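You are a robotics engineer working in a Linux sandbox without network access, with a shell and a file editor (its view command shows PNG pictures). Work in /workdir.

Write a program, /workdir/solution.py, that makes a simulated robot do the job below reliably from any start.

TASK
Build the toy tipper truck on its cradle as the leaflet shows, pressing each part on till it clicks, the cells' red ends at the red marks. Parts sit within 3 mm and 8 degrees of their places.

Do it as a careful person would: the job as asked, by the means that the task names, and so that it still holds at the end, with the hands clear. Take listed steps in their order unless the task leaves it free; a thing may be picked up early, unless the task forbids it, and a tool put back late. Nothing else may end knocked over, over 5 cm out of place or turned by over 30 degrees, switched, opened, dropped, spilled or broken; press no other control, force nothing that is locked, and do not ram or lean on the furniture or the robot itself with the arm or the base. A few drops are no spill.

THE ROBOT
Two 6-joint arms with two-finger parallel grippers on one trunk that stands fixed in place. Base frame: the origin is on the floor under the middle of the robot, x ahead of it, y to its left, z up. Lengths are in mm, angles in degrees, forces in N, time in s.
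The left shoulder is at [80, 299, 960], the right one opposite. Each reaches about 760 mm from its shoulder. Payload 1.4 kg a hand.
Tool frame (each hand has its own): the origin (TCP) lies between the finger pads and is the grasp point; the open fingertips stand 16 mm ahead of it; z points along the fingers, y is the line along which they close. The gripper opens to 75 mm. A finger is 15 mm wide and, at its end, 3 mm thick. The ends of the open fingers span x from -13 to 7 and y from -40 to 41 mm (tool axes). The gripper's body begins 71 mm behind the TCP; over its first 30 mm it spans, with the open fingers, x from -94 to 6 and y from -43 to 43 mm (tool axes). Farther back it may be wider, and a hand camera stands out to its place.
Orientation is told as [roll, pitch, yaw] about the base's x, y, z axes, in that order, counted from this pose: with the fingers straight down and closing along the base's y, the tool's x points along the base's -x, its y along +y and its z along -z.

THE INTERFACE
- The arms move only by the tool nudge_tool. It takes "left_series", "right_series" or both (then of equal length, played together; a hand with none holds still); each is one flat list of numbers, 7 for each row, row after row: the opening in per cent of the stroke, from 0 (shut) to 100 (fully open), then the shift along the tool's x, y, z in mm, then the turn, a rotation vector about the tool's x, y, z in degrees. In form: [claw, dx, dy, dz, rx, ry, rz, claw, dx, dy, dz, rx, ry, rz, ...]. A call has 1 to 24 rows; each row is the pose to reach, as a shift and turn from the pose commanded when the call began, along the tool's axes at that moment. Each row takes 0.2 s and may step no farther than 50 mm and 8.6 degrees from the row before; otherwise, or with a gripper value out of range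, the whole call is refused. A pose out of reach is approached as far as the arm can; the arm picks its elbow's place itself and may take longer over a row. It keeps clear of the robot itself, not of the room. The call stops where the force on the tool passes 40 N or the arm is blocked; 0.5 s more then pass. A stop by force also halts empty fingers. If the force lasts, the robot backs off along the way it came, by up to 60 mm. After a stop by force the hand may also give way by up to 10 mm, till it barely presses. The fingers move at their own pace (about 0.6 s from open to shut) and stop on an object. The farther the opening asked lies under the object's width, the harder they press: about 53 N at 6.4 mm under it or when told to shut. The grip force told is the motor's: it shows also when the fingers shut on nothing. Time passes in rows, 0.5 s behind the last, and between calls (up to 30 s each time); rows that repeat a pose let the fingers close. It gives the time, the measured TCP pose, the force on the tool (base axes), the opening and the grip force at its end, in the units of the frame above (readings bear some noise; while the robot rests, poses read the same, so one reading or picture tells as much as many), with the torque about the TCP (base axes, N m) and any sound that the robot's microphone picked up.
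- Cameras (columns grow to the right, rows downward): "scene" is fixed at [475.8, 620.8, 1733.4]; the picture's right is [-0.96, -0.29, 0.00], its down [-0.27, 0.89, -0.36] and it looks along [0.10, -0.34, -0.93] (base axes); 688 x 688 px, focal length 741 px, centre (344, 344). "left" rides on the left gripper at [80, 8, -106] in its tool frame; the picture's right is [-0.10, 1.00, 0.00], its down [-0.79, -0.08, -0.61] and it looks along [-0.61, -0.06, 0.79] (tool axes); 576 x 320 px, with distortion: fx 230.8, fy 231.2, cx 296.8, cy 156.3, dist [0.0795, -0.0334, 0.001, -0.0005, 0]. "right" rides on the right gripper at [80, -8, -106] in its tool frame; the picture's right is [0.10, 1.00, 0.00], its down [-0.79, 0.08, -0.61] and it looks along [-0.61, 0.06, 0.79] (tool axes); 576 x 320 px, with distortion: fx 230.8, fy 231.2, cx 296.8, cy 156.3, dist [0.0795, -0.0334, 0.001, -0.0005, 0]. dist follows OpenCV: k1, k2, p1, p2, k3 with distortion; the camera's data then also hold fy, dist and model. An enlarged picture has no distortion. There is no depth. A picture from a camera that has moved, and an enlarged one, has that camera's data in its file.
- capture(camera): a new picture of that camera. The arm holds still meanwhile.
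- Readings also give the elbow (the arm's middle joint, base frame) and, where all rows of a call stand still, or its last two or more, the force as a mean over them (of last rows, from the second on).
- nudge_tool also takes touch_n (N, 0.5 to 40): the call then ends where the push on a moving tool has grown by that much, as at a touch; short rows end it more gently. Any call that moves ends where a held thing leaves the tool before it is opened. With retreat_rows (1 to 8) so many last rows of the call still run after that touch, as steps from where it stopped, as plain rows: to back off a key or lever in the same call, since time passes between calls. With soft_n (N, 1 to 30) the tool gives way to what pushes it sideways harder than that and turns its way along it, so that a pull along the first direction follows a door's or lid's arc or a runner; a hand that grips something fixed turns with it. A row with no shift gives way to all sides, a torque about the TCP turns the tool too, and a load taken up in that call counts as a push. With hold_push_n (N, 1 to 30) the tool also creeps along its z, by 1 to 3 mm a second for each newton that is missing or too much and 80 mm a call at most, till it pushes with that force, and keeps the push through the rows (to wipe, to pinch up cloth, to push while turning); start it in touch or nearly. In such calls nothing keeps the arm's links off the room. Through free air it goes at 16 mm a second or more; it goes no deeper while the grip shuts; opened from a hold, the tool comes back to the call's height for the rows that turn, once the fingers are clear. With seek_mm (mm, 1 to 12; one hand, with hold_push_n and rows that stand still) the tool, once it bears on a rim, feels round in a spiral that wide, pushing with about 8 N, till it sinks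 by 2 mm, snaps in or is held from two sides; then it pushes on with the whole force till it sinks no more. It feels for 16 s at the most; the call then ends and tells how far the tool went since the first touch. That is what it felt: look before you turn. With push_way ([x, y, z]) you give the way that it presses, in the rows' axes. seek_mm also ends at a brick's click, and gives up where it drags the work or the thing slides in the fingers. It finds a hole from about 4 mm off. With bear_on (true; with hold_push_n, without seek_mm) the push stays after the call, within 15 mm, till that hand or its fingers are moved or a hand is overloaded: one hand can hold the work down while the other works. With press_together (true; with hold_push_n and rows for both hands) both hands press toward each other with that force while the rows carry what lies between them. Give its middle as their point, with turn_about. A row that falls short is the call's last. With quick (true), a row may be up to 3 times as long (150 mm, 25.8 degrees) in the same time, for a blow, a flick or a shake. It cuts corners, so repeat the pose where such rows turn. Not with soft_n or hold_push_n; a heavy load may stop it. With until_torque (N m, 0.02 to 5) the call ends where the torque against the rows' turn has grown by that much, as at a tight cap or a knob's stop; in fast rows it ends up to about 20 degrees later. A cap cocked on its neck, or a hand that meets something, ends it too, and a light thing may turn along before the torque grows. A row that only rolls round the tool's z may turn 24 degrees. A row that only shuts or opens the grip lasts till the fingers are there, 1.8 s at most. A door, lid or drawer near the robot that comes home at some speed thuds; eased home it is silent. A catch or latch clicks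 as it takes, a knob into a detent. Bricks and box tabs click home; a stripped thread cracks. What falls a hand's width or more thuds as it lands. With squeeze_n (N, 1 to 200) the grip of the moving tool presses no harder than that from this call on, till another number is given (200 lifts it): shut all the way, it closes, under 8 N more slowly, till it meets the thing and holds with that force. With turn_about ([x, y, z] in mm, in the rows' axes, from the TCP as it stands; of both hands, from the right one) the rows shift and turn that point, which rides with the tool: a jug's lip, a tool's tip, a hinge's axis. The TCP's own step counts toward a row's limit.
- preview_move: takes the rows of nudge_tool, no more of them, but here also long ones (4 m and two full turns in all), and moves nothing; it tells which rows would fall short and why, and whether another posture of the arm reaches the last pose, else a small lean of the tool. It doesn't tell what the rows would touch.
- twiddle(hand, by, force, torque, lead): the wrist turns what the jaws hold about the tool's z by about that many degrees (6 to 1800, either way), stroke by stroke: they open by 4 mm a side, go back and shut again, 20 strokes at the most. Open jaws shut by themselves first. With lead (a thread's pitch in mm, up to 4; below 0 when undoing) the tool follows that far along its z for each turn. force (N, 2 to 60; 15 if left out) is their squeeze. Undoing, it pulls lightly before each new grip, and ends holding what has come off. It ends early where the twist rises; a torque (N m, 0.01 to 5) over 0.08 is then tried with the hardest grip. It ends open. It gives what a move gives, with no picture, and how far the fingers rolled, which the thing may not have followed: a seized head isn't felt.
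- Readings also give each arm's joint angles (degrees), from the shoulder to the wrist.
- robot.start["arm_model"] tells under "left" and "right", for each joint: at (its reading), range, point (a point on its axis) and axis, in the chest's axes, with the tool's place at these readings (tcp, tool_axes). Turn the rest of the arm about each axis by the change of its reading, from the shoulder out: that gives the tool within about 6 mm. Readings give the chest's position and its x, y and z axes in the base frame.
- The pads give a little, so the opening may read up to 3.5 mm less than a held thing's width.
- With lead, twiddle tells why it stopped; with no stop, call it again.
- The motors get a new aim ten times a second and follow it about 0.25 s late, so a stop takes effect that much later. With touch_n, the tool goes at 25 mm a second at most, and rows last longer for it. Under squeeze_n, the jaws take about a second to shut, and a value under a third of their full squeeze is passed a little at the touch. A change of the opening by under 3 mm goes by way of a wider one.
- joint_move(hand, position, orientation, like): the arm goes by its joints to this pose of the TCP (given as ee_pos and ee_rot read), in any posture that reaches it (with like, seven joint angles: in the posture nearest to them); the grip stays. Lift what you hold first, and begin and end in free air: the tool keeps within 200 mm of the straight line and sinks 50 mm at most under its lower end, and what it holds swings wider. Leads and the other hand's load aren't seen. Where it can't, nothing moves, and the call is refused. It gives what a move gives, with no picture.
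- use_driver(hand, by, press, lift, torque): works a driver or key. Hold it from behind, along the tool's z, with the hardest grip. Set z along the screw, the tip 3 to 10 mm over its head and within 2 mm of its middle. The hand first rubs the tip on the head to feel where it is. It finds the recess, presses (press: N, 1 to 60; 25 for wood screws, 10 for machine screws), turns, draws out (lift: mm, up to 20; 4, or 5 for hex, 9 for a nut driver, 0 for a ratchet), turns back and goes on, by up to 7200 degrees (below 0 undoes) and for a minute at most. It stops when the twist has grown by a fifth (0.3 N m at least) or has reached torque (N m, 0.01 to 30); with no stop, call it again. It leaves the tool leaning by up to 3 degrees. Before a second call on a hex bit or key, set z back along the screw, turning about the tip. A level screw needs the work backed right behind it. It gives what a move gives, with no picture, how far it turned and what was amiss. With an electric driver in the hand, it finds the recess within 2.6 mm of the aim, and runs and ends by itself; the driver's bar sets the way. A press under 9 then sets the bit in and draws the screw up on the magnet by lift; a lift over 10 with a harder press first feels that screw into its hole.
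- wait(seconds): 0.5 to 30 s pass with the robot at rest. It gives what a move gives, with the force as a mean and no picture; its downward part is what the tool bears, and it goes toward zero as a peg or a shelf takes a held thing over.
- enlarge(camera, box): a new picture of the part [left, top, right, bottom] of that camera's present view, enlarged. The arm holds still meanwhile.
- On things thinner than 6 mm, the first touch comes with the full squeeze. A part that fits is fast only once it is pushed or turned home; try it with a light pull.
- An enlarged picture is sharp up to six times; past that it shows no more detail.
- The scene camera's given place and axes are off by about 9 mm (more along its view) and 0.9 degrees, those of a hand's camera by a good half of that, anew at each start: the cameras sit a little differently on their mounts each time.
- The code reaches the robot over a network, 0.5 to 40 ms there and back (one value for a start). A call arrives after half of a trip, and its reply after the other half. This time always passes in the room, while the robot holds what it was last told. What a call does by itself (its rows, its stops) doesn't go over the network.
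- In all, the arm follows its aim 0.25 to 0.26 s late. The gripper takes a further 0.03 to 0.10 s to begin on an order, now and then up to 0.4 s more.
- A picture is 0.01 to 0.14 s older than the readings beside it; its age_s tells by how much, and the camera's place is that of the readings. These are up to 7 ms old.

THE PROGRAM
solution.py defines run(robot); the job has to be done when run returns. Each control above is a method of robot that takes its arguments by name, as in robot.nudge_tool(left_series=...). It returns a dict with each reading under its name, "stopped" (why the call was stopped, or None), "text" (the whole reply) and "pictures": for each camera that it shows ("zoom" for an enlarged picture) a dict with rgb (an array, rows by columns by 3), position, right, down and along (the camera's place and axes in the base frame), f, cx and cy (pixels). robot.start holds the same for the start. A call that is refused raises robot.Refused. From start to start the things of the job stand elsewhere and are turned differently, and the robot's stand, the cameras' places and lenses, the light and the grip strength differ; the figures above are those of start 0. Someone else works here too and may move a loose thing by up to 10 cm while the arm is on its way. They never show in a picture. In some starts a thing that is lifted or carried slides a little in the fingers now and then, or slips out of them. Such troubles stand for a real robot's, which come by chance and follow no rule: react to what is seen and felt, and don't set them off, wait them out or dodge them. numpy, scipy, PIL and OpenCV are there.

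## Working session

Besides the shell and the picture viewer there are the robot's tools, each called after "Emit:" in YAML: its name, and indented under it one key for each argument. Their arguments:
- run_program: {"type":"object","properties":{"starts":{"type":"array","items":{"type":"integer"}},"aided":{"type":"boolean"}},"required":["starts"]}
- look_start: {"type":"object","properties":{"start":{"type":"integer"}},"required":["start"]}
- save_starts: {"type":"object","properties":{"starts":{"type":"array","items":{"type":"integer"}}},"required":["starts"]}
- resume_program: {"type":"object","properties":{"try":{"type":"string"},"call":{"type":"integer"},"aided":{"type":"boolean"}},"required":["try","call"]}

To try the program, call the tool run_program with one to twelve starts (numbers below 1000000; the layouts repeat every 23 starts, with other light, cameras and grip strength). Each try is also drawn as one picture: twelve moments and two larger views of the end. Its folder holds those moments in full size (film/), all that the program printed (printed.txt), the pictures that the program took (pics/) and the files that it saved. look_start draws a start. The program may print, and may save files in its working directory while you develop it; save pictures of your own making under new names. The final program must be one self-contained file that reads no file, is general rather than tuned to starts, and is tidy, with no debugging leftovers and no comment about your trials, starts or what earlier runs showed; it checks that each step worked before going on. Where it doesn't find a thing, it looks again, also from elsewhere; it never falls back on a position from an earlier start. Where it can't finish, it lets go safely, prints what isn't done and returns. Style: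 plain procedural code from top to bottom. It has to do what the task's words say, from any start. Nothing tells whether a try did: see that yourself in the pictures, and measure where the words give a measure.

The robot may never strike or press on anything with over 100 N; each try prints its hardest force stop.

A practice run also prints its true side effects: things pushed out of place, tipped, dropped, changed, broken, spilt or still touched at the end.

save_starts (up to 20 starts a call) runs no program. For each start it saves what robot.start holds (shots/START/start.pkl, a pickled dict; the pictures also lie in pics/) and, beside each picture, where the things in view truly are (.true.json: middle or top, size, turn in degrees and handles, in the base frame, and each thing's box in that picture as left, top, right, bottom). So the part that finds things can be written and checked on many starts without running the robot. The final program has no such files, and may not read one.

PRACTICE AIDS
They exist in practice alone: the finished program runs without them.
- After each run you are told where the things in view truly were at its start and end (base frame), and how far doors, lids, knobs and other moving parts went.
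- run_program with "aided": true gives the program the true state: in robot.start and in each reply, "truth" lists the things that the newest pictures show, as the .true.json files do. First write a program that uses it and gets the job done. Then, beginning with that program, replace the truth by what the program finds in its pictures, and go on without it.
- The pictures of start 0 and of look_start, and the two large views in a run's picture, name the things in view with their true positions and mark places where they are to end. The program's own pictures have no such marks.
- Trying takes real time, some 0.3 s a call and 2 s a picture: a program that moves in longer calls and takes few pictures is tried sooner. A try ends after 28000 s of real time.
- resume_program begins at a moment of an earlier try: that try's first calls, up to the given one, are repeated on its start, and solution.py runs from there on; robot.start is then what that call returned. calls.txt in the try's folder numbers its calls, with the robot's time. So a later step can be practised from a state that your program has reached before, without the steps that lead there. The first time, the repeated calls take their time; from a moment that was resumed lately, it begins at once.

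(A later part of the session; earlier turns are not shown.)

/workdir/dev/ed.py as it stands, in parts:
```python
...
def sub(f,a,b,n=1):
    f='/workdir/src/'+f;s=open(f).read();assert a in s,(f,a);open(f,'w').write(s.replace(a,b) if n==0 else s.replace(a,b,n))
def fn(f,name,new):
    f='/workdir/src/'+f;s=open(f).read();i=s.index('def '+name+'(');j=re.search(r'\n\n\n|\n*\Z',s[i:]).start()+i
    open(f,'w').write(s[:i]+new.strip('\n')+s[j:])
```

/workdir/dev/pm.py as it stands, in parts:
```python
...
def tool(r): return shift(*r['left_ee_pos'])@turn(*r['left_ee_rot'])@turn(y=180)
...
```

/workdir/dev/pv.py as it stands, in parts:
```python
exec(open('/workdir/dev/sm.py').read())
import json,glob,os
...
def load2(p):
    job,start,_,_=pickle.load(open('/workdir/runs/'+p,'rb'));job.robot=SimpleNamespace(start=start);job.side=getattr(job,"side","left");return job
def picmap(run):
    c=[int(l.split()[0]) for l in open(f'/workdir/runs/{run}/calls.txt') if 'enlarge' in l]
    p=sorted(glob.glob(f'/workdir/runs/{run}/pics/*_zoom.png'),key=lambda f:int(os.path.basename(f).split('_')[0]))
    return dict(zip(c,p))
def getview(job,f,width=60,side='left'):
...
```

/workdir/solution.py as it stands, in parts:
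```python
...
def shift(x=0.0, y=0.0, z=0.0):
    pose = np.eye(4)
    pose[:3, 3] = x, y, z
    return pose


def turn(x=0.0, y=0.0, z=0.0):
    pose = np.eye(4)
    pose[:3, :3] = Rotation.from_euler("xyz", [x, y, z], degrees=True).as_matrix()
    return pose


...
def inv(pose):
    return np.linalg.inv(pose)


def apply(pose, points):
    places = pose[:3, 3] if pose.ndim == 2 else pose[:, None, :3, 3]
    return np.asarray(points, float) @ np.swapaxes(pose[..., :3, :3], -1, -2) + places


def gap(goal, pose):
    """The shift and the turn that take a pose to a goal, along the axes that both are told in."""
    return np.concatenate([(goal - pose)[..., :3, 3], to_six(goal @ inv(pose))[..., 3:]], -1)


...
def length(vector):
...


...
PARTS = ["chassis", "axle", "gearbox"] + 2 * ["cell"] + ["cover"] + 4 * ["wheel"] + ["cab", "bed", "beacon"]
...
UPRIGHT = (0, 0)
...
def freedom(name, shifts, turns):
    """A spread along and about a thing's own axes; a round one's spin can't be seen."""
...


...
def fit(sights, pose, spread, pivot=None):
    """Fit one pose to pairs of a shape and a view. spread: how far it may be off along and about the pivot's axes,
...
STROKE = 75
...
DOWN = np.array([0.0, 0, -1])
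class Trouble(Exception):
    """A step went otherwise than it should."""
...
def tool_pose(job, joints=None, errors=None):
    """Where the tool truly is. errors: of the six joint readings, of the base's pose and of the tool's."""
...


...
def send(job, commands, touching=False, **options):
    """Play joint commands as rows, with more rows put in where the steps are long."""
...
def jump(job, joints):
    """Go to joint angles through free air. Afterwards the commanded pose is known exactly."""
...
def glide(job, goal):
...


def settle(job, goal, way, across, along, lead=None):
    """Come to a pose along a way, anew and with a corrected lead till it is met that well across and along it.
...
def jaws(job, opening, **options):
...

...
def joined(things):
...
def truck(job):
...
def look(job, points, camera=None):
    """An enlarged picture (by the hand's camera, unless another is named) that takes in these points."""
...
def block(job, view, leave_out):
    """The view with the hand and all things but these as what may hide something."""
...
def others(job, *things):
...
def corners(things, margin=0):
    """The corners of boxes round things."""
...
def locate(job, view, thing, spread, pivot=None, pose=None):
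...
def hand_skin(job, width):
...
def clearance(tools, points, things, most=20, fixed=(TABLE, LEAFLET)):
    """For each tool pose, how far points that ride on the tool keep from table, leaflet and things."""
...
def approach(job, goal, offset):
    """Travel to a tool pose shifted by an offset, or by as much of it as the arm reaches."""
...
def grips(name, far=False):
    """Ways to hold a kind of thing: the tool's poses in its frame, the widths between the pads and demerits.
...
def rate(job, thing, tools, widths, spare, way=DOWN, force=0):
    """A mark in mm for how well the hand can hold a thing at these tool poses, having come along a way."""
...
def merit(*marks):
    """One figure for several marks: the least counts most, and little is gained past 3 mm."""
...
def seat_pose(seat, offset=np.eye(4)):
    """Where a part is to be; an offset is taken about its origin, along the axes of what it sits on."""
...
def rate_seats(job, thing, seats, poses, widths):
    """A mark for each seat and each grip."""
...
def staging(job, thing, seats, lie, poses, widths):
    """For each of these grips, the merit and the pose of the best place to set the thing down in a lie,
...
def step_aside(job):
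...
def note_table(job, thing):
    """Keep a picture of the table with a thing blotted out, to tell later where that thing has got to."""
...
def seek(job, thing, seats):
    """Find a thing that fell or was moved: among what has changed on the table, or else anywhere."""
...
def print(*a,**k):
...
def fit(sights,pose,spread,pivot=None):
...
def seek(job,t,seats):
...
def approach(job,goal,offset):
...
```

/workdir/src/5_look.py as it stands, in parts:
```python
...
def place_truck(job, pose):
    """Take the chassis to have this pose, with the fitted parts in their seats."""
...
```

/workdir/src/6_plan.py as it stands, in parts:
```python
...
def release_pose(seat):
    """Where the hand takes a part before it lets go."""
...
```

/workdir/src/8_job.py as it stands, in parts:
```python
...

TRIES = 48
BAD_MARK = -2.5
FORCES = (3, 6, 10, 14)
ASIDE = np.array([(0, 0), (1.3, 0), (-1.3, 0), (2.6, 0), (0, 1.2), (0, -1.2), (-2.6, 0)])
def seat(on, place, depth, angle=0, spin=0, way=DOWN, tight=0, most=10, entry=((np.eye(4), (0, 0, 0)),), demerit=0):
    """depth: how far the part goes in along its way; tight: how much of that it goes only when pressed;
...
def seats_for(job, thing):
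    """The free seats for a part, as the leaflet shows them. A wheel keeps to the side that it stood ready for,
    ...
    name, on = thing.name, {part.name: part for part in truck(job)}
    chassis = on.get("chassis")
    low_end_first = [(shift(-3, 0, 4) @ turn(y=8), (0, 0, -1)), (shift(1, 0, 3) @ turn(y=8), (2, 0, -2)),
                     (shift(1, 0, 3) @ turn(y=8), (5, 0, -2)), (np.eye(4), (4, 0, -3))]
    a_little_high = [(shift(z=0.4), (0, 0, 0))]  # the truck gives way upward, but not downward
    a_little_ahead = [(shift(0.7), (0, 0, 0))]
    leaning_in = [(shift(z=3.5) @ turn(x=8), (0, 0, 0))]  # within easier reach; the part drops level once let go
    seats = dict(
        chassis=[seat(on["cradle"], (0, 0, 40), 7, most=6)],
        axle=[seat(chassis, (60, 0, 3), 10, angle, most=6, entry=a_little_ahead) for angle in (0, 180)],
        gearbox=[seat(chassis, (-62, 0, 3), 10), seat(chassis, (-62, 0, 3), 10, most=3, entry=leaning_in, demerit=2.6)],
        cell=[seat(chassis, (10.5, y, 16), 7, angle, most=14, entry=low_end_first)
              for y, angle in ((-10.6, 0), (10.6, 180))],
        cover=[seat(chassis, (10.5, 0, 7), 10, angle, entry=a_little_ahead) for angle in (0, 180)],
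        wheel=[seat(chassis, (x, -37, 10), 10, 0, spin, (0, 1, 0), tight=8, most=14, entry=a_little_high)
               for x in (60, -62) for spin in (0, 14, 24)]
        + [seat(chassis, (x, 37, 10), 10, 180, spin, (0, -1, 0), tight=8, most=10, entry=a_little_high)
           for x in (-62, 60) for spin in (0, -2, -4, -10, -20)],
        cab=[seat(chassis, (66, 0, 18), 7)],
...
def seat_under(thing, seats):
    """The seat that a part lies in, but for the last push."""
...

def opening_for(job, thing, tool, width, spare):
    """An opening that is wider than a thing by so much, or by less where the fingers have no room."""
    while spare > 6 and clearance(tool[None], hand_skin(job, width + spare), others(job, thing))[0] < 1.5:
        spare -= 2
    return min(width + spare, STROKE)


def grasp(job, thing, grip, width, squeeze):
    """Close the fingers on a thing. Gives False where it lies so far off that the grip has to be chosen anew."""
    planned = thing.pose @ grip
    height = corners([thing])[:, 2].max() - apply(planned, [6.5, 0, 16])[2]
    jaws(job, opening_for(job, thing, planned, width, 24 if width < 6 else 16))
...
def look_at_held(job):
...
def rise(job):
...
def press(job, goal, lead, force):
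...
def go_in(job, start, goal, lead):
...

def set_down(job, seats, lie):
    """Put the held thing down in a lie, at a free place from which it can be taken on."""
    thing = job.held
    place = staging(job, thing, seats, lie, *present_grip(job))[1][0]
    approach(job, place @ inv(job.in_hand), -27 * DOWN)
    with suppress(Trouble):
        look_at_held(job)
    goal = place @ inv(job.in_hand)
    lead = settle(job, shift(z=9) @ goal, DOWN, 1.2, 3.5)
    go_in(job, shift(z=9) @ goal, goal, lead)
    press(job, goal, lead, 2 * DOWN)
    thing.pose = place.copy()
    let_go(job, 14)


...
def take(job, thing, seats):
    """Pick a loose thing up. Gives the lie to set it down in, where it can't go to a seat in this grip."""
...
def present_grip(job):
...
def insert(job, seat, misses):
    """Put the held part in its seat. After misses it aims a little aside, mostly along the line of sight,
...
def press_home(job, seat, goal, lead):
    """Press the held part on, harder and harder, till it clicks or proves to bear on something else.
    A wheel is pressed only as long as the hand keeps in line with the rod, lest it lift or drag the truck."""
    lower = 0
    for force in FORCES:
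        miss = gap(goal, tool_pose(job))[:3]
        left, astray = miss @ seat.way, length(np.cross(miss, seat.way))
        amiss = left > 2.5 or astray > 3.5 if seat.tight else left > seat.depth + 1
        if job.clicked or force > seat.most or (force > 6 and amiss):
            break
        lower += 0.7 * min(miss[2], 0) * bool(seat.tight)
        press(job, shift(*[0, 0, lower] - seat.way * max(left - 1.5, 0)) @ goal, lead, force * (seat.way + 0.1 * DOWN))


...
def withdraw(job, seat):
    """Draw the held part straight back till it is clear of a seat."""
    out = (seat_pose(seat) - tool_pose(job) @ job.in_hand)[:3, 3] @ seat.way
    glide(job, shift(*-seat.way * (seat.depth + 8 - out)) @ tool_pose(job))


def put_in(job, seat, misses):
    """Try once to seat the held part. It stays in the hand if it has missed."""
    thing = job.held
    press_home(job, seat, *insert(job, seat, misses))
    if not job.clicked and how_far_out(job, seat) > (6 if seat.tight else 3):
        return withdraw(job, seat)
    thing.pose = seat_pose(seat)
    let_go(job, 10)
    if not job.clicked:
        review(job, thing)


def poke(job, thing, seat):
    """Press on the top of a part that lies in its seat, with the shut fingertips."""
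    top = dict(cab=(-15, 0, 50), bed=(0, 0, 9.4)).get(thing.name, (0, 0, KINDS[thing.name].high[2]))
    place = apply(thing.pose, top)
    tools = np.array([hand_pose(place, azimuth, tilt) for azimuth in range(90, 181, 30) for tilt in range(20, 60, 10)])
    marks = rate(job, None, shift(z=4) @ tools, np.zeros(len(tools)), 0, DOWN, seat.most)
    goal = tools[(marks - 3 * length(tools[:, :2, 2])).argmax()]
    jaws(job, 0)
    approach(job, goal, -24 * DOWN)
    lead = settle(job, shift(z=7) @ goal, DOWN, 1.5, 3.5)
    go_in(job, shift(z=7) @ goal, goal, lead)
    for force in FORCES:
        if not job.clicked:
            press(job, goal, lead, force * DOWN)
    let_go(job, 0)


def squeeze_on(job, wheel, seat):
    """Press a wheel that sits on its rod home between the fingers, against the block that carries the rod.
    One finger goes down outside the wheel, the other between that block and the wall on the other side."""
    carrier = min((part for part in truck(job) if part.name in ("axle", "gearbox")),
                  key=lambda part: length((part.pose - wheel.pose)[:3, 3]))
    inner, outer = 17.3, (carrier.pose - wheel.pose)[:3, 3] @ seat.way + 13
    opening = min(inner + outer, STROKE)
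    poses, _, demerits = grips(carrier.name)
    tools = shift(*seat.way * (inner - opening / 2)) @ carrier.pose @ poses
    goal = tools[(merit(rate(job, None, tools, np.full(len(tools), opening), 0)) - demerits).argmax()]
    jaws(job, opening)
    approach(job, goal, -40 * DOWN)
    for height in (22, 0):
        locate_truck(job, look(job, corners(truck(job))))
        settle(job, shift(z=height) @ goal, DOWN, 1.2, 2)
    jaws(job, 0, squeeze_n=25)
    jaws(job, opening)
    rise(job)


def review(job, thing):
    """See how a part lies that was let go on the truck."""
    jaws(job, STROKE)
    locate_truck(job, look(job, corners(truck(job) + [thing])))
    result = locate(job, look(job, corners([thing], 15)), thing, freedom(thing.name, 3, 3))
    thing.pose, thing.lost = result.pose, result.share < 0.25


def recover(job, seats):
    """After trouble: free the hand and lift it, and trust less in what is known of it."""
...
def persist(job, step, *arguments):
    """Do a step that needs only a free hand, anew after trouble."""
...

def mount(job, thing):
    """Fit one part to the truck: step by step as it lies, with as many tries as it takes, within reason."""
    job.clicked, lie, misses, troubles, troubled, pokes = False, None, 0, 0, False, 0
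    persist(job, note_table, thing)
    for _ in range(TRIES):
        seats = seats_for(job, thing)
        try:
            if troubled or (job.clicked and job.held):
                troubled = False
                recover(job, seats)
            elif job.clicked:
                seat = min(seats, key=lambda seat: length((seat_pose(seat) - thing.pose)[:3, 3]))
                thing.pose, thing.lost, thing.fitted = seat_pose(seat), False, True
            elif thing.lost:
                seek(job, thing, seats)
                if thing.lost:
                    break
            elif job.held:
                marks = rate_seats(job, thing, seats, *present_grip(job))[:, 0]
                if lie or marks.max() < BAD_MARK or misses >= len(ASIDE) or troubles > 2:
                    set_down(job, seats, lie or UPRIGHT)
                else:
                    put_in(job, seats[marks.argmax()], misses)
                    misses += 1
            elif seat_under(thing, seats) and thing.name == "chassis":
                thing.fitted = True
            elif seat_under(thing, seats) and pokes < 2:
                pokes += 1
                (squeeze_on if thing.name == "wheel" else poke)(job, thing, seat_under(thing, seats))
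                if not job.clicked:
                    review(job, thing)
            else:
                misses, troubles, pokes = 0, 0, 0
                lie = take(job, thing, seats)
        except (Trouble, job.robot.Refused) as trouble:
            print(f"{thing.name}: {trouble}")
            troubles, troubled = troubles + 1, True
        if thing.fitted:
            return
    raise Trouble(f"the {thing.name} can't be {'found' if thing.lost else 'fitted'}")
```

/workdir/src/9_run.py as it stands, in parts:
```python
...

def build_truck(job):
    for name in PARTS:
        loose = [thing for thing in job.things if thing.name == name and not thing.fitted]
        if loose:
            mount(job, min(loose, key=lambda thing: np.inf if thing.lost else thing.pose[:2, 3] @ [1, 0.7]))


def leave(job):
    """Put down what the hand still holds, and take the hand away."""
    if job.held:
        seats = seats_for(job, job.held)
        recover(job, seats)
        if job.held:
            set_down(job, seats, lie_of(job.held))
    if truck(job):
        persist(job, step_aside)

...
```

```bash
cd /workdir; cat > /tmp/e3.py <<'E'
import sys
sys.path.insert(0,'/workdir/dev')
from ed import *
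sub('8_job.py','demerit=2.6)','demerit=2.3)')
fn('8_job.py','opening_for','''
def opening_for(job, thing, tool, width, spare):
    """An opening that is wider than a thing by so much, or by less where the fingers would lose their room."""
    def room(extra):
        return clearance(tool[None], hand_skin(job, width + extra), others(job, thing))[0]

    extra = 6
    while extra < spare and room(extra + 2) > np.clip(room(6) - 0.5, 1.5, 0.5 + extra / 4):
        extra += 2
    return min(width + extra, STROKE)
''')
fn('8_job.py','let_go','''
def ease_off(job):
    send(job, [job.joints])


def let_go(job, way=DOWN):
    """Open the fingers and lift the hand away. From a wheel on its rod the hand first slides outward,
    since a finger that rubbed on the tyre would lift the truck."""
    thing, width = job.held, job.width
    ease_off(job)
    job.held = None
    jaws(job, opening_for(job, thing, thing.pose @ inv(job.in_hand), width, 14))
    if way[2] == 0:
        glide(job, shift(*-14 * (way + 0.3 * DOWN)) @ tool_pose(job))
        jaws(job, opening_for(job, thing, tool_pose(job), width, 24))
    rise(job)
''')
fn('8_job.py','set_down','''
def lower_to(job, place):
    """Set the held thing down at a place that lies under it."""
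    goal = place @ inv(job.in_hand)
    lead = settle(job, shift(z=9) @ goal, DOWN, 1.2, 3.5)
    go_in(job, shift(z=9) @ goal, goal, lead)
    press(job, goal, lead, 2 * DOWN)
    job.held.pose = place.copy()
    let_go(job)


def set_down(job, seats, lie):
    """Put the held thing down in a lie, at a free place from which it can be taken on."""
    place = staging(job, job.held, seats, lie, *present_grip(job))[1][0]
    approach(job, place @ inv(job.in_hand), -27 * DOWN)
    with suppress(Trouble):
        look_at_held(job)
    lower_to(job, place)
''')
sub('8_job.py','    let_go(job, 14)\n','    let_go(job)\n')
sub('8_job.py','''        if job.clicked or force > seat.most or (force > 6 and amiss):''','''        if job.clicked or job.reply["stopped"] or force > seat.most or (force > 6 and amiss):''')
sub('8_job.py','''    glide(job, shift(*-seat.way * (seat.depth + 8 - out)) @ tool_pose(job))
''','''    glide(job, shift(*-seat.way * (seat.depth + 8 - out)) @ tool_pose(job))
    jump(job, job.joints)
''')
sub('8_job.py','''    thing.pose = seat_pose(seat)
    let_go(job, 10)
''','''    thing.pose = release_pose(seat)
    let_go(job, seat.way)
''')
sub('8_job.py','''        if not job.clicked:
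            press(job, goal, lead, force * DOWN)
    let_go(job, 0)
''','''        if not (job.clicked or job.reply["stopped"]):
            press(job, goal, lead, force * DOWN)
    ease_off(job)
    rise(job)
''')
sub('8_job.py','''    marks = rate(job, None, shift(z=4) @ tools, np.zeros(len(tools)), 0, DOWN, seat.most)
    goal = tools[(marks - 3 * length(tools[:, :2, 2])).argmax()]
''','''    marks = rate(job, None, shift(z=4) @ tools, np.zeros(len(tools)), 0, DOWN, max(FORCES))
    if marks.max() < BAD_MARK:
        raise Trouble(f"the fingers can't get at the {thing.name}")
    goal = tools[(marks - 3 * length(tools[:, :2, 2])).argmax()]
''')
sub('8_job.py','def poke(job, thing, seat):','def poke(job, thing):')
sub('8_job.py','''    goal = tools[(merit(rate(job, None, tools, np.full(len(tools), opening), 0)) - demerits).argmax()]
''','''    marks = rate(job, None, tools, np.full(len(tools), opening), 0)
    if marks.max() < BAD_MARK:
        raise Trouble("the fingers can't get at the wheel")
    goal = tools[(merit(marks) - demerits).argmax()]
''')
sub('8_job.py','''def review(job, thing):''','''def press_on(job, thing, seat):
    """Press home a part that lies in its seat."""
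    return squeeze_on(job, thing, seat) if thing.name == "wheel" else poke(job, thing)


def review(job, thing):''')
fn('8_job.py','mount','''
def mount(job, thing):
    """Fit one part to the truck: step by step as it lies, with as many tries as it takes, within reason.
    It leaves off, with the hand free, where something seems amiss with the truck itself."""
    lie, misses, troubles, troubled, pokes = None, 0, 0, False, 0
    for _ in range(TRIES):
        seats, amiss = seats_for(job, thing), job.popped or troubles > 2
        try:
            if troubled or (job.clicked and job.held):
                troubled = False
                recover(job, seats)
            elif job.clicked:
                thing.seat = min(seats, key=lambda seat: length((seat_pose(seat) - thing.pose)[:3, 3]))
                thing.pose, thing.lost, thing.fitted, job.clicked = seat_pose(thing.seat), False, True, False
            elif job.held:
                marks = rate_seats(job, thing, seats, *present_grip(job))[:, 0]
                if lie or amiss or marks.max() < BAD_MARK or misses >= len(ASIDE):
                    set_down(job, seats, lie or UPRIGHT)
                else:
                    put_in(job, seats[marks.argmax()], misses)
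                    misses += 1
            elif amiss:
                return
            elif thing.lost:
                seek(job, thing, seats)
                if thing.lost:
                    break
            elif seat_under(thing, seats) and thing.name == "chassis":
                thing.fitted = True
            elif seat_under(thing, seats) and pokes < 2:
                pokes += 1
                press_on(job, thing, seat_under(thing, seats))
                if not job.clicked:
                    review(job, thing)
            else:
                if seat_under(thing, seats) and thing.name == "axle":  # on its side it looks alike, but won't click
                    thing.pose = thing.pose @ shift(z=7) @ turn(y=90) @ shift(z=-7)
                misses, troubles, pokes = 0, 0, 0
                lie = take(job, thing, seats)
        except (Trouble, job.robot.Refused) as trouble:
            print(f"{thing.name}: {trouble}")
            troubles, troubled = troubles + 1, True
        if thing.fitted:
            return
    raise Trouble(f"the {thing.name} can't be {'found' if thing.lost else 'fitted'}")


# ---------------------------------------------------------------- checking the truck


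def pose_askew(job):
    """The pose of the chassis, where the scene camera shows that the truck has come out of its cradle."""
    parts = truck(job)[1:]
    sights = [(joined(parts), block(job, look(job, corners(truck(job), 15), "scene"), parts))]
    kept, moved = (fit(sights, np.eye(4), spread, parts[0].pose)
                   for spread in ((1, 1, 0.5, 0.3, 0.3, 0.5), (4, 4, 3, 5, 1.5, 3)))
    far = length(apply(moved.pose - np.eye(4), corners(parts[:1]))).max() > 3.5
    return moved.pose @ parts[0].pose if far and moved.share > max(kept.share + 0.1, 0.3) else None


def set_right(job):
    """See that the truck sits in its cradle. If it doesn't, take it by its topmost part and set it back."""
    for _ in range(4):
        if job.held:
            place_truck(job, shift(z=SEATED))
            lower_to(job, job.held.pose)
        step_aside(job)
        pose = pose_askew(job)
        if pose is None:
            return
        top = [part for part in truck(job) if part.name in ("chassis", "cover", "cab", "bed")][-1]
        poses, widths, demerits = grips(top.name)
        try:
            place_truck(job, pose)
            best = (merit(rate(job, top, top.pose @ poses, widths, 8)) - demerits).argmax()
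            grasp(job, top, poses[best], widths[best], 50)
        finally:
            place_truck(job, shift(z=SEATED))
    raise Trouble("the truck doesn't sit in its cradle")


def find_loose(job):
    """An earlier part was heard to come off. One that is gone counts as lost; if none is,
    they are pressed in turn till one clicks."""
    view, parts = look(job, corners(truck(job), 15), "scene"), truck(job)[:1:-1]
    results = [locate(job, view, part, freedom(part.name, 1, 1)) for part in parts]
    shares = [result.share if result.count > 60 else 1 for result in results]
    if min(shares, default=1) < 0.2:
        gone, parts = parts[np.argmin(shares)], []
        gone.fitted, gone.lost = False, True
    for part in parts:
        with suppress(Trouble):
            if not job.clicked:
                press_on(job, part, part.seat)
    job.popped = job.clicked = False
    step_aside(job)
''')
sub('8_job.py','TRIES = 48\n','TRIES = 48\nSEATED = 40  # the height of the chassis in the cradle\n')
sub('8_job.py','(0, 0, 40), 7, most=6)','(0, 0, SEATED), 7, most=6)')
fn('9_run.py','build_truck','''
def build_truck(job):
    """Fit the parts in the leaflet's order, and check the truck after each."""
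    def rank(thing):
        return PARTS.index(thing.name), not thing.taken, np.inf if thing.lost else thing.pose[:2, 3] @ [1, 0.7]

    for _ in range(len(PARTS) + 6):
        persist(job, set_right if truck(job)[1:] else step_aside)
        if job.popped:
            persist(job, find_loose)
        loose = [thing for thing in job.things if thing.name in PARTS and not thing.fitted]
        if not loose:
            return
        note_table(job, min(loose, key=rank))
        mount(job, min(loose, key=rank))
''')
sub('9_run.py','''    if job.held:
        seats = seats_for(job, job.held)''','''    if job.held and job.held.fitted:
        lower_to(job, job.held.pose)
    if job.held:
        seats = seats_for(job, job.held)''')
E
python3 /tmp/e3.py; python3 build.py; awk 'length>120{print FILENAME": "FNR}' src/*.py; python3 -m pyflakes solution.py 2>&1 | head
cat > /tmp/t8.py <<'E'
exec(open('/workdir/dev/pv.py').read())
# scene pictures of the truck: narrow and wide fits
def prep(job):
    for t in job.things:
        t.seat=None
    return job
run=sys.argv[1];P=picmap(run);calls=sorted(P)
log=open(f'/workdir/runs/{run}/log.txt').read()
ims=[]
for name,call in re.findall(r'== CK (\w+) call (\d+)',log):
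    if name in('ready','beacon1') or name.startswith(('seek','stuck')): continue
    job=prep(load2(f'{run}/ck_{name}.pkl'));job.held=None
    c=[c for c in calls if c>int(call)]
    if not c: continue
    view=getview(job,P[c[0]])
    if view.size[0]!=view.size[1]: continue
    parts=truck(job)[1:]
    sights=[(joined(parts), block(job, view, parts))]
    kept, moved = (fit(sights, np.eye(4), spread, parts[0].pose) for spread in ((1, 1, 0.5, 0.3, 0.3, 0.5), (4, 4, 3, 5, 1.5, 3)))
    far=length(apply(moved.pose - np.eye(4), corners(parts[:1]))).max()
    res=[(p.name,locate(job,view,p,freedom(p.name,1,1))) for p in parts[1:]]
    print(name,c[0],f'f {view.f:.0f} kept {kept.share:.2f} {gap(kept.pose@parts[0].pose,parts[0].pose)} moved {moved.share:.2f} {gap(moved.pose@parts[0].pose,parts[0].pose)} n {kept.count} far {far:.1f}',[f'{n[:3]} {r.share:.2f}/{r.count}' for n,r in res])
E
python3 /tmp/t8.py 044_start69; python3 /tmp/t8.py 044_start18
```

```text
python3.13: No module named pyflakes
chassis1 87 f 912 kept 0.39 [-0.8 -0.6  0.   0.3 -0.4 -0.2] moved 0.41 [-1.8 -1.5  1.6  0.9 -0.4 -0.1] n 680 far 4.0 []
axle1 134 f 912 kept 0.38 [-0.6 -0.2  0.1  0.2 -0.5 -0. ] moved 0.40 [-1.4 -0.9  1.3  0.9 -0.6 -0. ] n 722 far 3.6 ['axl 0.46/45']
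gearbox1 190 f 912 kept 0.40 [-0.5 -0.8  0.   0.3 -0.4 -0.2] moved 0.41 [-1.3 -1.5  1.1  1.  -0.5 -0.3] n 798 far 3.8 ['axl 0.47/45', 'gea 0.48/116']
cell1 221 f 912 kept 0.37 [-0.5 -0.9 -0.   0.2 -0.4 -0.6] moved 0.38 [-1.  -1.4  0.9  0.8 -0.4 -0.6] n 806 far 3.7 ['axl 0.45/45', 'gea 0.51/114', 'cel 0.65/31']
cell2 286 f 912 kept 0.36 [-1.1 -0.1  0.1  0.2 -0.3 -0.9] moved 0.38 [-2.4 -1.3  1.9  0.8 -0.3 -0.9] n 788 far 4.9 ['axl 0.44/42', 'gea 0.41/116', 'cel 0.55/29', 'cel 0.59/35']
cover1 320 f 912 kept 0.41 [-0.8 -0.6  0.   0.3 -0.4 -0.7] moved 0.42 [-1.2 -0.9  0.6  0.7 -0.5 -0.8] n 662 far 3.4 ['axl 0.34/38', 'gea 0.42/117', 'cel 0.00/0', 'cel 0.00/0', 'cov 0.58/86']
wheel1 351 f 912 kept 0.42 [-0.3 -0.2  0.   0.4 -0.4  0.4] moved 0.43 [-0.4 -0.1  0.2  1.  -0.5  0.4] n 643 far 1.9 ['axl 0.41/24', 'gea 0.44/114', 'cel 0.00/0', 'cel 0.00/0', 'cov 0.62/89', 'whe 0.46/70']
wheel2 394 f 912 kept 0.27 [-1.7  1.5  0.   0.2 -0.  -0. ] moved 0.38 [-5.   2.1  4.   6.7  1.1  0.7] n 645 far 10.4 ['axl 0.10/22', 'gea 0.36/94', 'cel 0.00/0', 'cel 0.00/0', 'cov 0.46/88', 'whe 0.16/72', 'whe 0.27/37']
chassis1 92 f 723 kept 0.35 [-0.5 -0.8 -0.   0.   0.  -0.1] moved 0.35 [-1.  -1.4  1.4  0.2  0.4 -0. ] n 636 far 2.7 []
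axle1 141 f 723 kept 0.37 [-0.3 -0.8 -0.   0.  -0.   0. ] moved 0.37 [-0.5 -1.1  0.9  0.1  0.1  0.1] n 660 far 1.7 ['axl 0.56/40']
gearbox1 197 f 723 kept 0.37 [-0.5 -0.8  0.   0.1  0.  -0.4] moved 0.38 [-0.9 -1.3  1.7  0.9  0.1 -0.4] n 757 far 3.2 ['axl 0.51/39', 'gea 0.46/98']
cell1 231 f 723 kept 0.36 [ 0.1 -1.2 -0.1  0.1 -0.  -0.2] moved 0.36 [-0.1 -1.4  0.7  1.1 -0.  -0.2] n 731 far 2.7 ['axl 0.62/40', 'gea 0.47/98', 'cel 0.42/25']
cell2 289 f 723 kept 0.36 [-0.4 -1.  -0.   0.1  0.1 -0.4] moved 0.37 [-0.7 -1.4  1.5  1.2  0.2 -0.4] n 716 far 3.3 ['axl 0.47/39', 'gea 0.45/97', 'cel 0.48/25', 'cel 0.46/30']
cover1 318 f 723 kept 0.42 [-0.6 -0.9 -0.   0.1  0.1 -0.3] moved 0.43 [-1.1 -1.6  2.   0.4  0.4 -0.2] n 620 far 3.4 ['axl 0.55/39', 'gea 0.44/98', 'cel 0.00/0', 'cel 0.00/0', 'cov 0.74/81']
wheel1 356 f 723 kept 0.43 [-0.9  0.9  0.1 -0.  -0.  -0.1] moved 0.44 [-1.5  0.   2.5  0.2  0.4  0. ] n 611 far 3.5 ['axl 0.55/27', 'gea 0.43/100', 'cel 0.00/0', 'cel 0.00/0', 'cov 0.79/83', 'whe 0.35/56']
wheel2 407 f 723 kept 0.41 [-0.8  0.9  0.1 -0.  -0.   0.4] moved 0.42 [-1.5 -0.2  3.   0.4  0.7  0.7] n 653 far 4.8 ['axl 0.45/26', 'gea 0.42/96', 'cel 0.00/0', 'cel 0.00/0', 'cov 0.74/83', 'whe 0.38/56', 'whe 0.42/32']
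wheel3 443 f 723 kept 0.40 [ 0.   0.5  0.3  0.1  0.  -1.2] moved 0.40 [-0.4 -0.2  2.5  1.  -0.  -1.4] n 681 far 4.4 ['axl 0.57/26', 'gea 0.39/82', 'cel 0.00/0', 'cel 0.00/0', 'cov 0.73/84', 'whe 0.36/56', 'whe 0.41/57', 'whe 0.37/33']
wheel4 484 f 723 kept 0.40 [ 0.2  0.5  0.2  0.   0.1 -1.2] moved 0.41 [-0.2 -0.2  2.4  0.6  0.1 -1.3] n 688 far 3.7 ['axl 0.36/21', 'gea 0.42/82', 'cel 0.00/0', 'cel 0.00/0', 'cov 0.74/84', 'whe 0.38/56', 'whe 0.36/57', 'whe 0.36/33', 'whe 0.48/26']
cab1 515 f 723 kept 0.43 [ 0.2  0.4  0.3  0.2  0.3 -1.1] moved 0.47 [-0.5 -0.8  3.5  0.5  0.7 -1. ] n 665 far 4.9 ['axl 0.00/0', 'gea 0.36/81', 'cel 0.00/0', 'cel 0.00/0', 'cov 0.79/83', 'whe 0.40/56', 'whe 0.44/57', 'whe 0.46/33', 'whe 0.05/5', 'cab 0.59/115']
bed1 577 f 723 kept 0.47 [ 0.8  0.4  0.   0.3  0.1 -1. ] moved 0.49 [ 0.9  0.8 -0.1  0.6  0.1 -1.1] n 611 far 2.9 ['axl 0.00/0', 'gea 0.00/0', 'cel 0.00/0', 'cel 0.00/0', 'cov 0.34/43', 'whe 0.38/56', 'whe 0.38/55', 'whe 0.09/5', 'whe 0.00/0', 'cab 0.59/124', 'bed 0.63/202']
```

```bash
cd /workdir; wc -l src/*.py dev/*.py; cat build.py; cat dev/f1.py; cat dev/x3.py; cat dev/wrap.py; cat dev/plans.py dev/r.py
```

```text
    73 src/0_head.py
    99 src/1_shapes.py
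   212 src/2_parts.py
   278 src/3_see.py
   219 src/4_arm.py
   157 src/5_look.py
   284 src/6_plan.py
   283 src/7_survey.py
   482 src/8_job.py
    74 src/9_run.py
     8 dev/b1.py
    12 dev/b2.py
    28 dev/b3.py
    57 dev/ba.py
    27 dev/base0.py
    38 dev/cal0.py
    21 dev/d1.py
    26 dev/d2.py
    36 dev/dd.py
    49 dev/e1.py
   331 dev/e1x.py
    59 dev/e2.py
    49 dev/e3.py
     6 dev/ed.py
    56 dev/f1.py
    20 dev/g.py
   272 dev/geo.py
     7 dev/h0.py
    15 dev/h1.py
    24 dev/h2.py
    54 dev/h3.py
    18 dev/h4.py
    25 dev/h5.py
    14 dev/h6.py
    30 dev/j0.py
    64 dev/j1.py
     9 dev/j2.py
    77 dev/j3.py
    37 dev/kin0.py
    79 dev/models.py
    10 dev/o1.py
     9 dev/o2.py
    17 dev/o3.py
     2 dev/plans.py
    64 dev/pm.py
    31 dev/pv.py
     1 dev/r.py
    12 dev/r1.py
     8 dev/sh.py
    16 dev/sm.py
    22 dev/t1.py
    38 dev/w1.py
    67 dev/wrap.py
    30 dev/x1.py
    26 dev/x2.py
    85 dev/x3.py
  4147 total
import sys,glob
src=''.join(open(f).read() for f in sorted(glob.glob('/workdir/src/*.py')))
if len(sys.argv)>1:
    src+='\n\n'+open('/workdir/dev/wrap.py').read()+'\n'
    for a in sys.argv[1:]: src+=(open(a).read() if a.endswith('.py') else a)+'\n'
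open('/workdir/solution.py','w').write(src.rstrip()+'\n')
compile(src,'s','exec')
import traceback
START=int(os.path.basename(os.getcwd()).split('_start')[-1]) if '_start' in os.getcwd() else -1
PLAN=PLANS.get(START,{})
DEV.mode=None;DEV.rng=np.random.default_rng(START%1000+7*SEED)
def force_drop(job,where):
    t=job.held
    if t and DEV.mode==where:
        DEV.mode=None;print(f'FORCED DROP {t.name} {where} at',middle_of(new_thing(t.name,tool_pose(job)@job.in_hand)))
        job.robot.nudge_tool(left_series=[min(100,(job.width+9)/.75),0,0,0,0,0,0]*2) if job.width>20 else job.robot.nudge_tool(left_series=[(job.width+9)/.75,0,0,0,0,0,0]*2)
        jaws(job,0)
_offer=offer
def offer(job,seat,aside):
    DEV.offering=True
    try: r=_offer(job,seat,aside)
    finally: DEV.offering=False
    force_drop(job,'seat');return r
DEV.offering=False
_approach=approach
def approach(job,goal,offset):
    force_drop(job,'lift')
    if job.held and DEV.offering and DEV.mode=='way':
        mid=(reach(job,shift(z=25)@goal)[0]+raised(job,job.joints,50))/2;travel(job,mid);force_drop(job,'way')
    _approach(job,goal,offset)
    if job.held and DEV.offering:
        force_drop(job,'above')
        if DEV.mode=='near':
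            travel(job,reach(job,shift(*DEV.rng.uniform((-18,-28,4),(18,6,15)))@tool_pose(job),job.joints)[0]);force_drop(job,'near')
def build_truck(job):
    for name in PLAN.get('parts',PARTS):
        name,_,DEV.mode=name.partition(':')
        if DEV.calls>PLAN.get('cap',1400): break
        DEV.cap=DEV.calls+PLAN.get('each',380)
        loose = [thing for thing in job.things if thing.name == name and not thing.fitted and not getattr(thing,'skip',0)]
        t=min(loose, key=lambda thing: np.inf if thing.lost else thing.pose[:2, 3] @ [1, 0.7])
        try: mount(job,t)
        except Exception as e:
            DEV.cap=1e9;print('FAILED',name,repr(e));t.skip=1
            if not isinstance(e,(Trouble,TimeoutError)): print(' '+traceback.format_exc())
            if not PLAN and isinstance(e,(Trouble,TimeoutError)): raise Trouble('stop')
            job.held=None;job.clicked=False
            with suppress(Trouble): recover(job,[])
            w=[w for w in whats_true(job,t.name) if all(length(middle_of(o)-w[0])>9 for o in others(job,t) if o.name==t.name)]
            if w: t.pose,t.lost=shift(*w[0][0])@turn(z=w[0][1])@turn(x=w[0][2]-90*(name=='wheel'))@shift(*-KINDS[name].middle),False
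            if name=='chassis': break
        DEV.cap=1e9
_cg=choose_grip
def choose_grip(job,t,seats):
    try: return _cg(job,t,seats)
    except Trouble:
        checkpoint(job,f'stuck{DEV.calls}');t.stuck=getattr(t,'stuck',0)+1
        if t.stuck>3: raise TimeoutError('stuck')
        raise
_ph=press_home
def press_home(job,s,g,l):
    if DEV.mode=='soft': s=SimpleNamespace(**{**vars(s),'most':3})
    _ph(job,s,g,l)
def traced(name,after):
    f=globals()[name]
    def g(job,*a,**k):
        n=DEV.calls;t=time.time();r=f(job,*a,**k);s=after(job,r,DEV.calls-n,*a)
        if s: print(f' {name}[{DEV.calls}]',s,f'{time.time()-t:.0f}s' if time.time()-t>8 else '')
        return r
    globals()[name]=g
def gdesc(G):
    z=G[:3,2];y=G[:3,1];az=np.degrees(np.arctan2(-y[0],y[1]));return f'N {apply(G,[6.5,0,16])} az {az:.0f} tilt {np.degrees(np.arctan2(z[0]*np.cos(np.radians(az))+z[1]*np.sin(np.radians(az)),-z[2])):.0f}'
traced('choose_grip',lambda job,r,n,t,s:f'{t.name} at {middle_of(t)} h {heading(t.pose):.0f} up {t.pose[2,:3]}: '+(gdesc(r[0]) if lie_of(t)==UPRIGHT else 'W '+gdesc(t.pose@r[0]))+f' lie {r[2]}')
traced('grasp',lambda job,r,n,t,G,w,s:f'{r} width {job.width} '+(f'in hand {to_six(job.in_hand@G)} q {job.joints}' if r else ''))
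traced('lift',lambda job,r,n:n>1 and 'drawn out')
traced('draw_near',lambda job,r,n:'done')
traced('set_down',lambda job,r,n,s,l:f'{l} tool {gdesc(tool_pose(job))}')
traced('offer',lambda job,r,n,s,a:f'{n} calls aside {a} miss {gap(r[0],tool_pose(job))} q {job.joints}')
traced('press',lambda job,r,n,g,l,f:DEV.verbose and f'F {np.array(f)} off {-gap(g,tool_pose(job))}')
traced("press_home",lambda job,r,n,s,g,l:f'clicked {job.clicked}')
traced('how_far_out',lambda job,r,n,s:f'{r:.1f}')
traced('poke',lambda job,r,n,s,t:f'clicked {job.clicked}')
traced('squeeze_on',lambda job,r,n,s,t:f'{n} calls clicked {job.clicked} {gdesc(tool_pose(job))} q {job.joints}')
traced('review',lambda job,r,n,t:f'lost {t.lost} off {min((gap(t.pose,seat_pose(s)) for s in seats_for(job,t)),key=length)}')
traced('go_in',lambda job,r,n,s,g,l:f'off {-gap(g,tool_pose(job))[:3]}')
def true_rel(job,name):
    DEV.calls+=1;T=[(true_pose(t),t['tilt']) for t in job.robot.r.capture(camera='scene').get('truth',[]) if t['name'].split()[-1] in KINDS]
    c=[(p,k) for (n,p),k in T if n=='chassis']
    if c: print('  TRUE chassis',to_six(c[0][0])[[0,1,2,5]],c[0][1],[(n,str(to_six(inv(c[0][0])@p)[[0,1,2,5]]),k) for (n,p),k in T if n==name and p[2,3]>35])
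_mount=mount
def mount(job,t):
    try: _mount(job,t)
    finally:
        if job.robot.start.get('truth'): true_rel(job,t.name)
        checkpoint(job,t.name+str(sum(o.fitted and o.name==t.name for o in job.things)))
def part(job,n,k=0): return [t for t in job.things if t.name==n][k]
_bw=best_way_round
def best_way_round(view,name,pose,spread):
    r=_bw(view,name,pose,spread);print(f' spot {name} {r[0]:.2f} {r[1][:2,3]} h {heading(r[1]):.0f}');return r
_run=run
_ready=get_ready
def get_ready(job): _ready(job);checkpoint(job,'ready')
def resume(robot,path):
    job=restore(robot,path);take_readings(job,robot.start)
    try: build_truck(job)
    except Trouble as e: print(e)
    leave(job)

def whats_true(job,name):
    if not job.robot.start.get('truth'): return []
    DEV.calls+=1;T=[t for t in job.robot.r.capture(camera='scene').get('truth',[])+(DEV.truth or []) if t['name'].endswith(name)]
    return sorted({(tuple(apply(inv(WB0),t['centre']).round().tolist()),round(wrap(t['yaw']+135)),t['tilt']) for t in T})
_seek=seek
def seek(job,t,seats):
    t0=time.time();_seek(job,t,seats)
    print(f'  SEEK[{DEV.calls}] {t.name} lost {t.lost} at {middle_of(t)} up {t.pose[2,:3]} h {heading(t.pose):.0f} {time.time()-t0:.0f}s TRUE',[w for w in whats_true(job,t.name) if all(length(middle_of(o)-w[0])>9 for o in others(job,t) if o.name==t.name)])
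    checkpoint(job,f'seek{DEV.calls}')
_ch=changes
def changes(job,view):
    R=_ch(job,view);im=view.rgb.copy()
    for p in R:
        cv2.drawContours(im,cv2.findContours(p.astype(np.uint8),cv2.RETR_LIST,cv2.CHAIN_APPROX_NONE)[0],-1,(255,0,255),1)
    cv2.imwrite(f'ch{DEV.calls:04d}.jpg',im[...,::-1]);print(' changes',[int(p.sum()) for p in R]);return R
_sf=spot_fallen
def spot_fallen(job,view,thing,ground,poses):
    t=time.time();DEV.quiet=True;R=_sf(job,view,thing,ground,poses);DEV.quiet=False
    if R:
        print(f' spot_fallen[{DEV.calls}]',[f'{s:.2f} {apply(p,KINDS[thing.name].middle).round()} {p[2,:3]}' for s,p in R[:2]])
        overlay(view,[(KINDS[thing.name].form,R[0][1])],f'sf{DEV.calls:04d} {R[0][0]:.2f}')
    return R
_lo=look_over
def look_over(job,thing):
    DEV.over=_lo(job,thing);print(' look_over',gdesc(tool_pose(job)));return DEV.over
_ms=make_sure
def make_sure(job,close,thing,ground,guesses):
    t=time.time();_ff=fit_fallen
    def ff(job,view,name,pose,ground,spread):
        DEV.quiet=True;r=_ff(job,view,name,pose,ground,spread)
        if spread[2]==4: print(f'  o0 second {r[0]:.2f} {apply(r[1],KINDS[name].middle).round()} {r[1][2,:3]} h {heading(r[1]):.0f}')
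        return r
    globals()['fit_fallen']=ff
    try: s,p=_ms(job,close,thing,ground,guesses)
    finally: globals()['fit_fallen']=_ff;DEV.quiet=False
    r=job.robot;job.robot=None;b=job.before;job.before=None
    pickle.dump((job,close,DEV.over,thing,guesses,DEV.truth),open(f'ms{DEV.calls:04d}.pk','wb'));job.robot=r;job.before=b
    print(f' make_sure[{DEV.calls}] {s:.2f} {apply(p,KINDS[thing.name].middle).round()} up {p[2,:3]} {time.time()-t:.0f}s')
    overlay(DEV.over,[(KINDS[thing.name].form,p)],f'ms{DEV.calls:04d} {s:.2f}')
    return s,p
import pickle,time,os,copy
np.set_printoptions(suppress=True,precision=1,linewidth=220)
WB0=shift(601,175.8,748)@turn(z=-135)
DEV=SimpleNamespace(calls=0,pics=0,job=None,overlays=True,verbose=True,last=None,t0=time.time(),truth=None,log=[],quiet=False,cap=1e9)
import builtins
def print(*a,**k):
    s=' '.join(map(str,a))
    if os.path.basename(os.getcwd()).count('_start'):
        open('log.txt','a').write(s+'\n')
        if not s.startswith((' ','==')): builtins.print(f'[{DEV.calls}]',s[:150])
    else: builtins.print(*a,**k)
class Proxy:
    def __init__(s,r): s.r=r;s.start=r.start;s.Refused=r.Refused
    def __getattr__(s,n):
        def f(**k):
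            DEV.calls+=1
            if DEV.calls>DEV.cap: DEV.cap=1e9;raise TimeoutError('cap')
            o=getattr(s.r,n)(**k)
            if 'truth' in o: DEV.truth=o['truth']
            t=[l for l in o['text'].split('\n') if not l.startswith(('left_','right_','clock','chest','left joints','right joints','truth','stops so far'))]
            if n not in('enlarge','capture') and (t or o['stopped']): print(f'  [{DEV.calls}]',(' | '.join(t) or o['stopped'])[:400])
            return o
        return f
def overlay(view,items,name,gamma=.7):
    im=(255*(view.rgb/255.)**gamma).astype(np.uint8)
    for form,pose in items:
        p,a=visible_edges(form,pose,view)
        if len(p)<5: continue
        px,an=image_edges(view,apply(pose,p),a@pose[:3,:3].T);n,m,ap=match_edges(view,px,an)
        for q,ok in zip(px,(abs(m)<1)&(ap<2.5)):
            x,y=int(q[0]),int(q[1]);im[y:y+2,x:x+2]=(0,255,0) if ok else (255,0,255)
    cv2.putText(im,name,(4,14),0,.5,(255,255,0),1);cv2.imwrite(name.split()[0]+'.jpg',im[...,::-1])
_fit=fit
def fit(sights,pose,spread,pivot=None):
    import sys
    t=time.time();r=_fit(sights,pose,spread,pivot);who=sys._getframe(1).f_code.co_name
    if who not in('detect_upright','<listcomp>','best_way_round') and not DEV.quiet:
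        DEV.pics+=1;d=gap(r.pose@inv(pose)@(pose if pivot is None else pivot),pose if pivot is None else pivot)
        if DEV.verbose: print(f'  o{DEV.pics:03d} {who} share {r.share:.2f} n {r.count} d {d} {time.time()-t:.1f}s')
        if DEV.overlays: overlay(sights[-1][1],[(sights[-1][0],r.pose)],f'o{DEV.pics:03d} {who} {r.share:.2f}')
    return r
def true_pose(t):
    n=t['name'].split()[-1];K=KINDS[n]
    p=shift(*apply(inv(WB0),t['centre']))@turn(z=t['yaw']+135)@shift(*-(K.low+K.high)/2)
    return n,p
def show_truth(job,*names):
    DEV.calls+=1;T=job.robot.r.capture(camera='scene').get('truth',[])
    for t in T:
        if t['name'].split()[-1] not in KINDS: continue
        n,p=true_pose(t)
        if n in names: print('  TRUE',n,p[:3,3],wrap(t['yaw']+135),'tilt',t['tilt'])
def snap(job,name,pt=None,w=115):
    c=job.robot.start['pictures']['scene'];d=apply(WB0,tool_pose(job)[:3,3] if pt is None else pt)-c['position']
    x,y=c['cx']+c['f']*(d@c['right'])/(d@c['along']),c['cy']+c['f']*(d@c['down'])/(d@c['along'])
    cv2.imwrite(name+'.jpg',job.robot.enlarge(camera='scene',box=[int(x-w/2),int(y-w/2),int(x+w/2),int(y+w/2)])['pictures']['zoom']['rgb'][...,::-1])
def checkpoint(job,name):
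    r=job.robot;job.robot=None;pickle.dump((job,r.start,DEV.calls,DEV.pics),open(f'ck_{name}.pkl','wb'));job.robot=r
    print(f'== CK {name} call {DEV.calls} clock {job.reply["clock"]} real {time.time()-DEV.t0:.0f}')
def restore(robot,path):
    job,start,DEV.calls,DEV.pics=pickle.load(open('/workdir/runs/'+path,'rb'));job.robot=Proxy(robot);job.robot.start=start
    return job
def aided_things(T):
    out=[SimpleNamespace(name='cradle',pose=np.eye(4),fitted=True)]
    for t in T:
        if t['name'].split()[-1] not in KINDS: continue
        n,p=true_pose(t);p[2,3]=KINDS[n].rest;out.append(SimpleNamespace(name=n,pose=p,fitted=False))
    return out
SEED=1
PLANS={}
def run(robot): _run(Proxy(robot))
```

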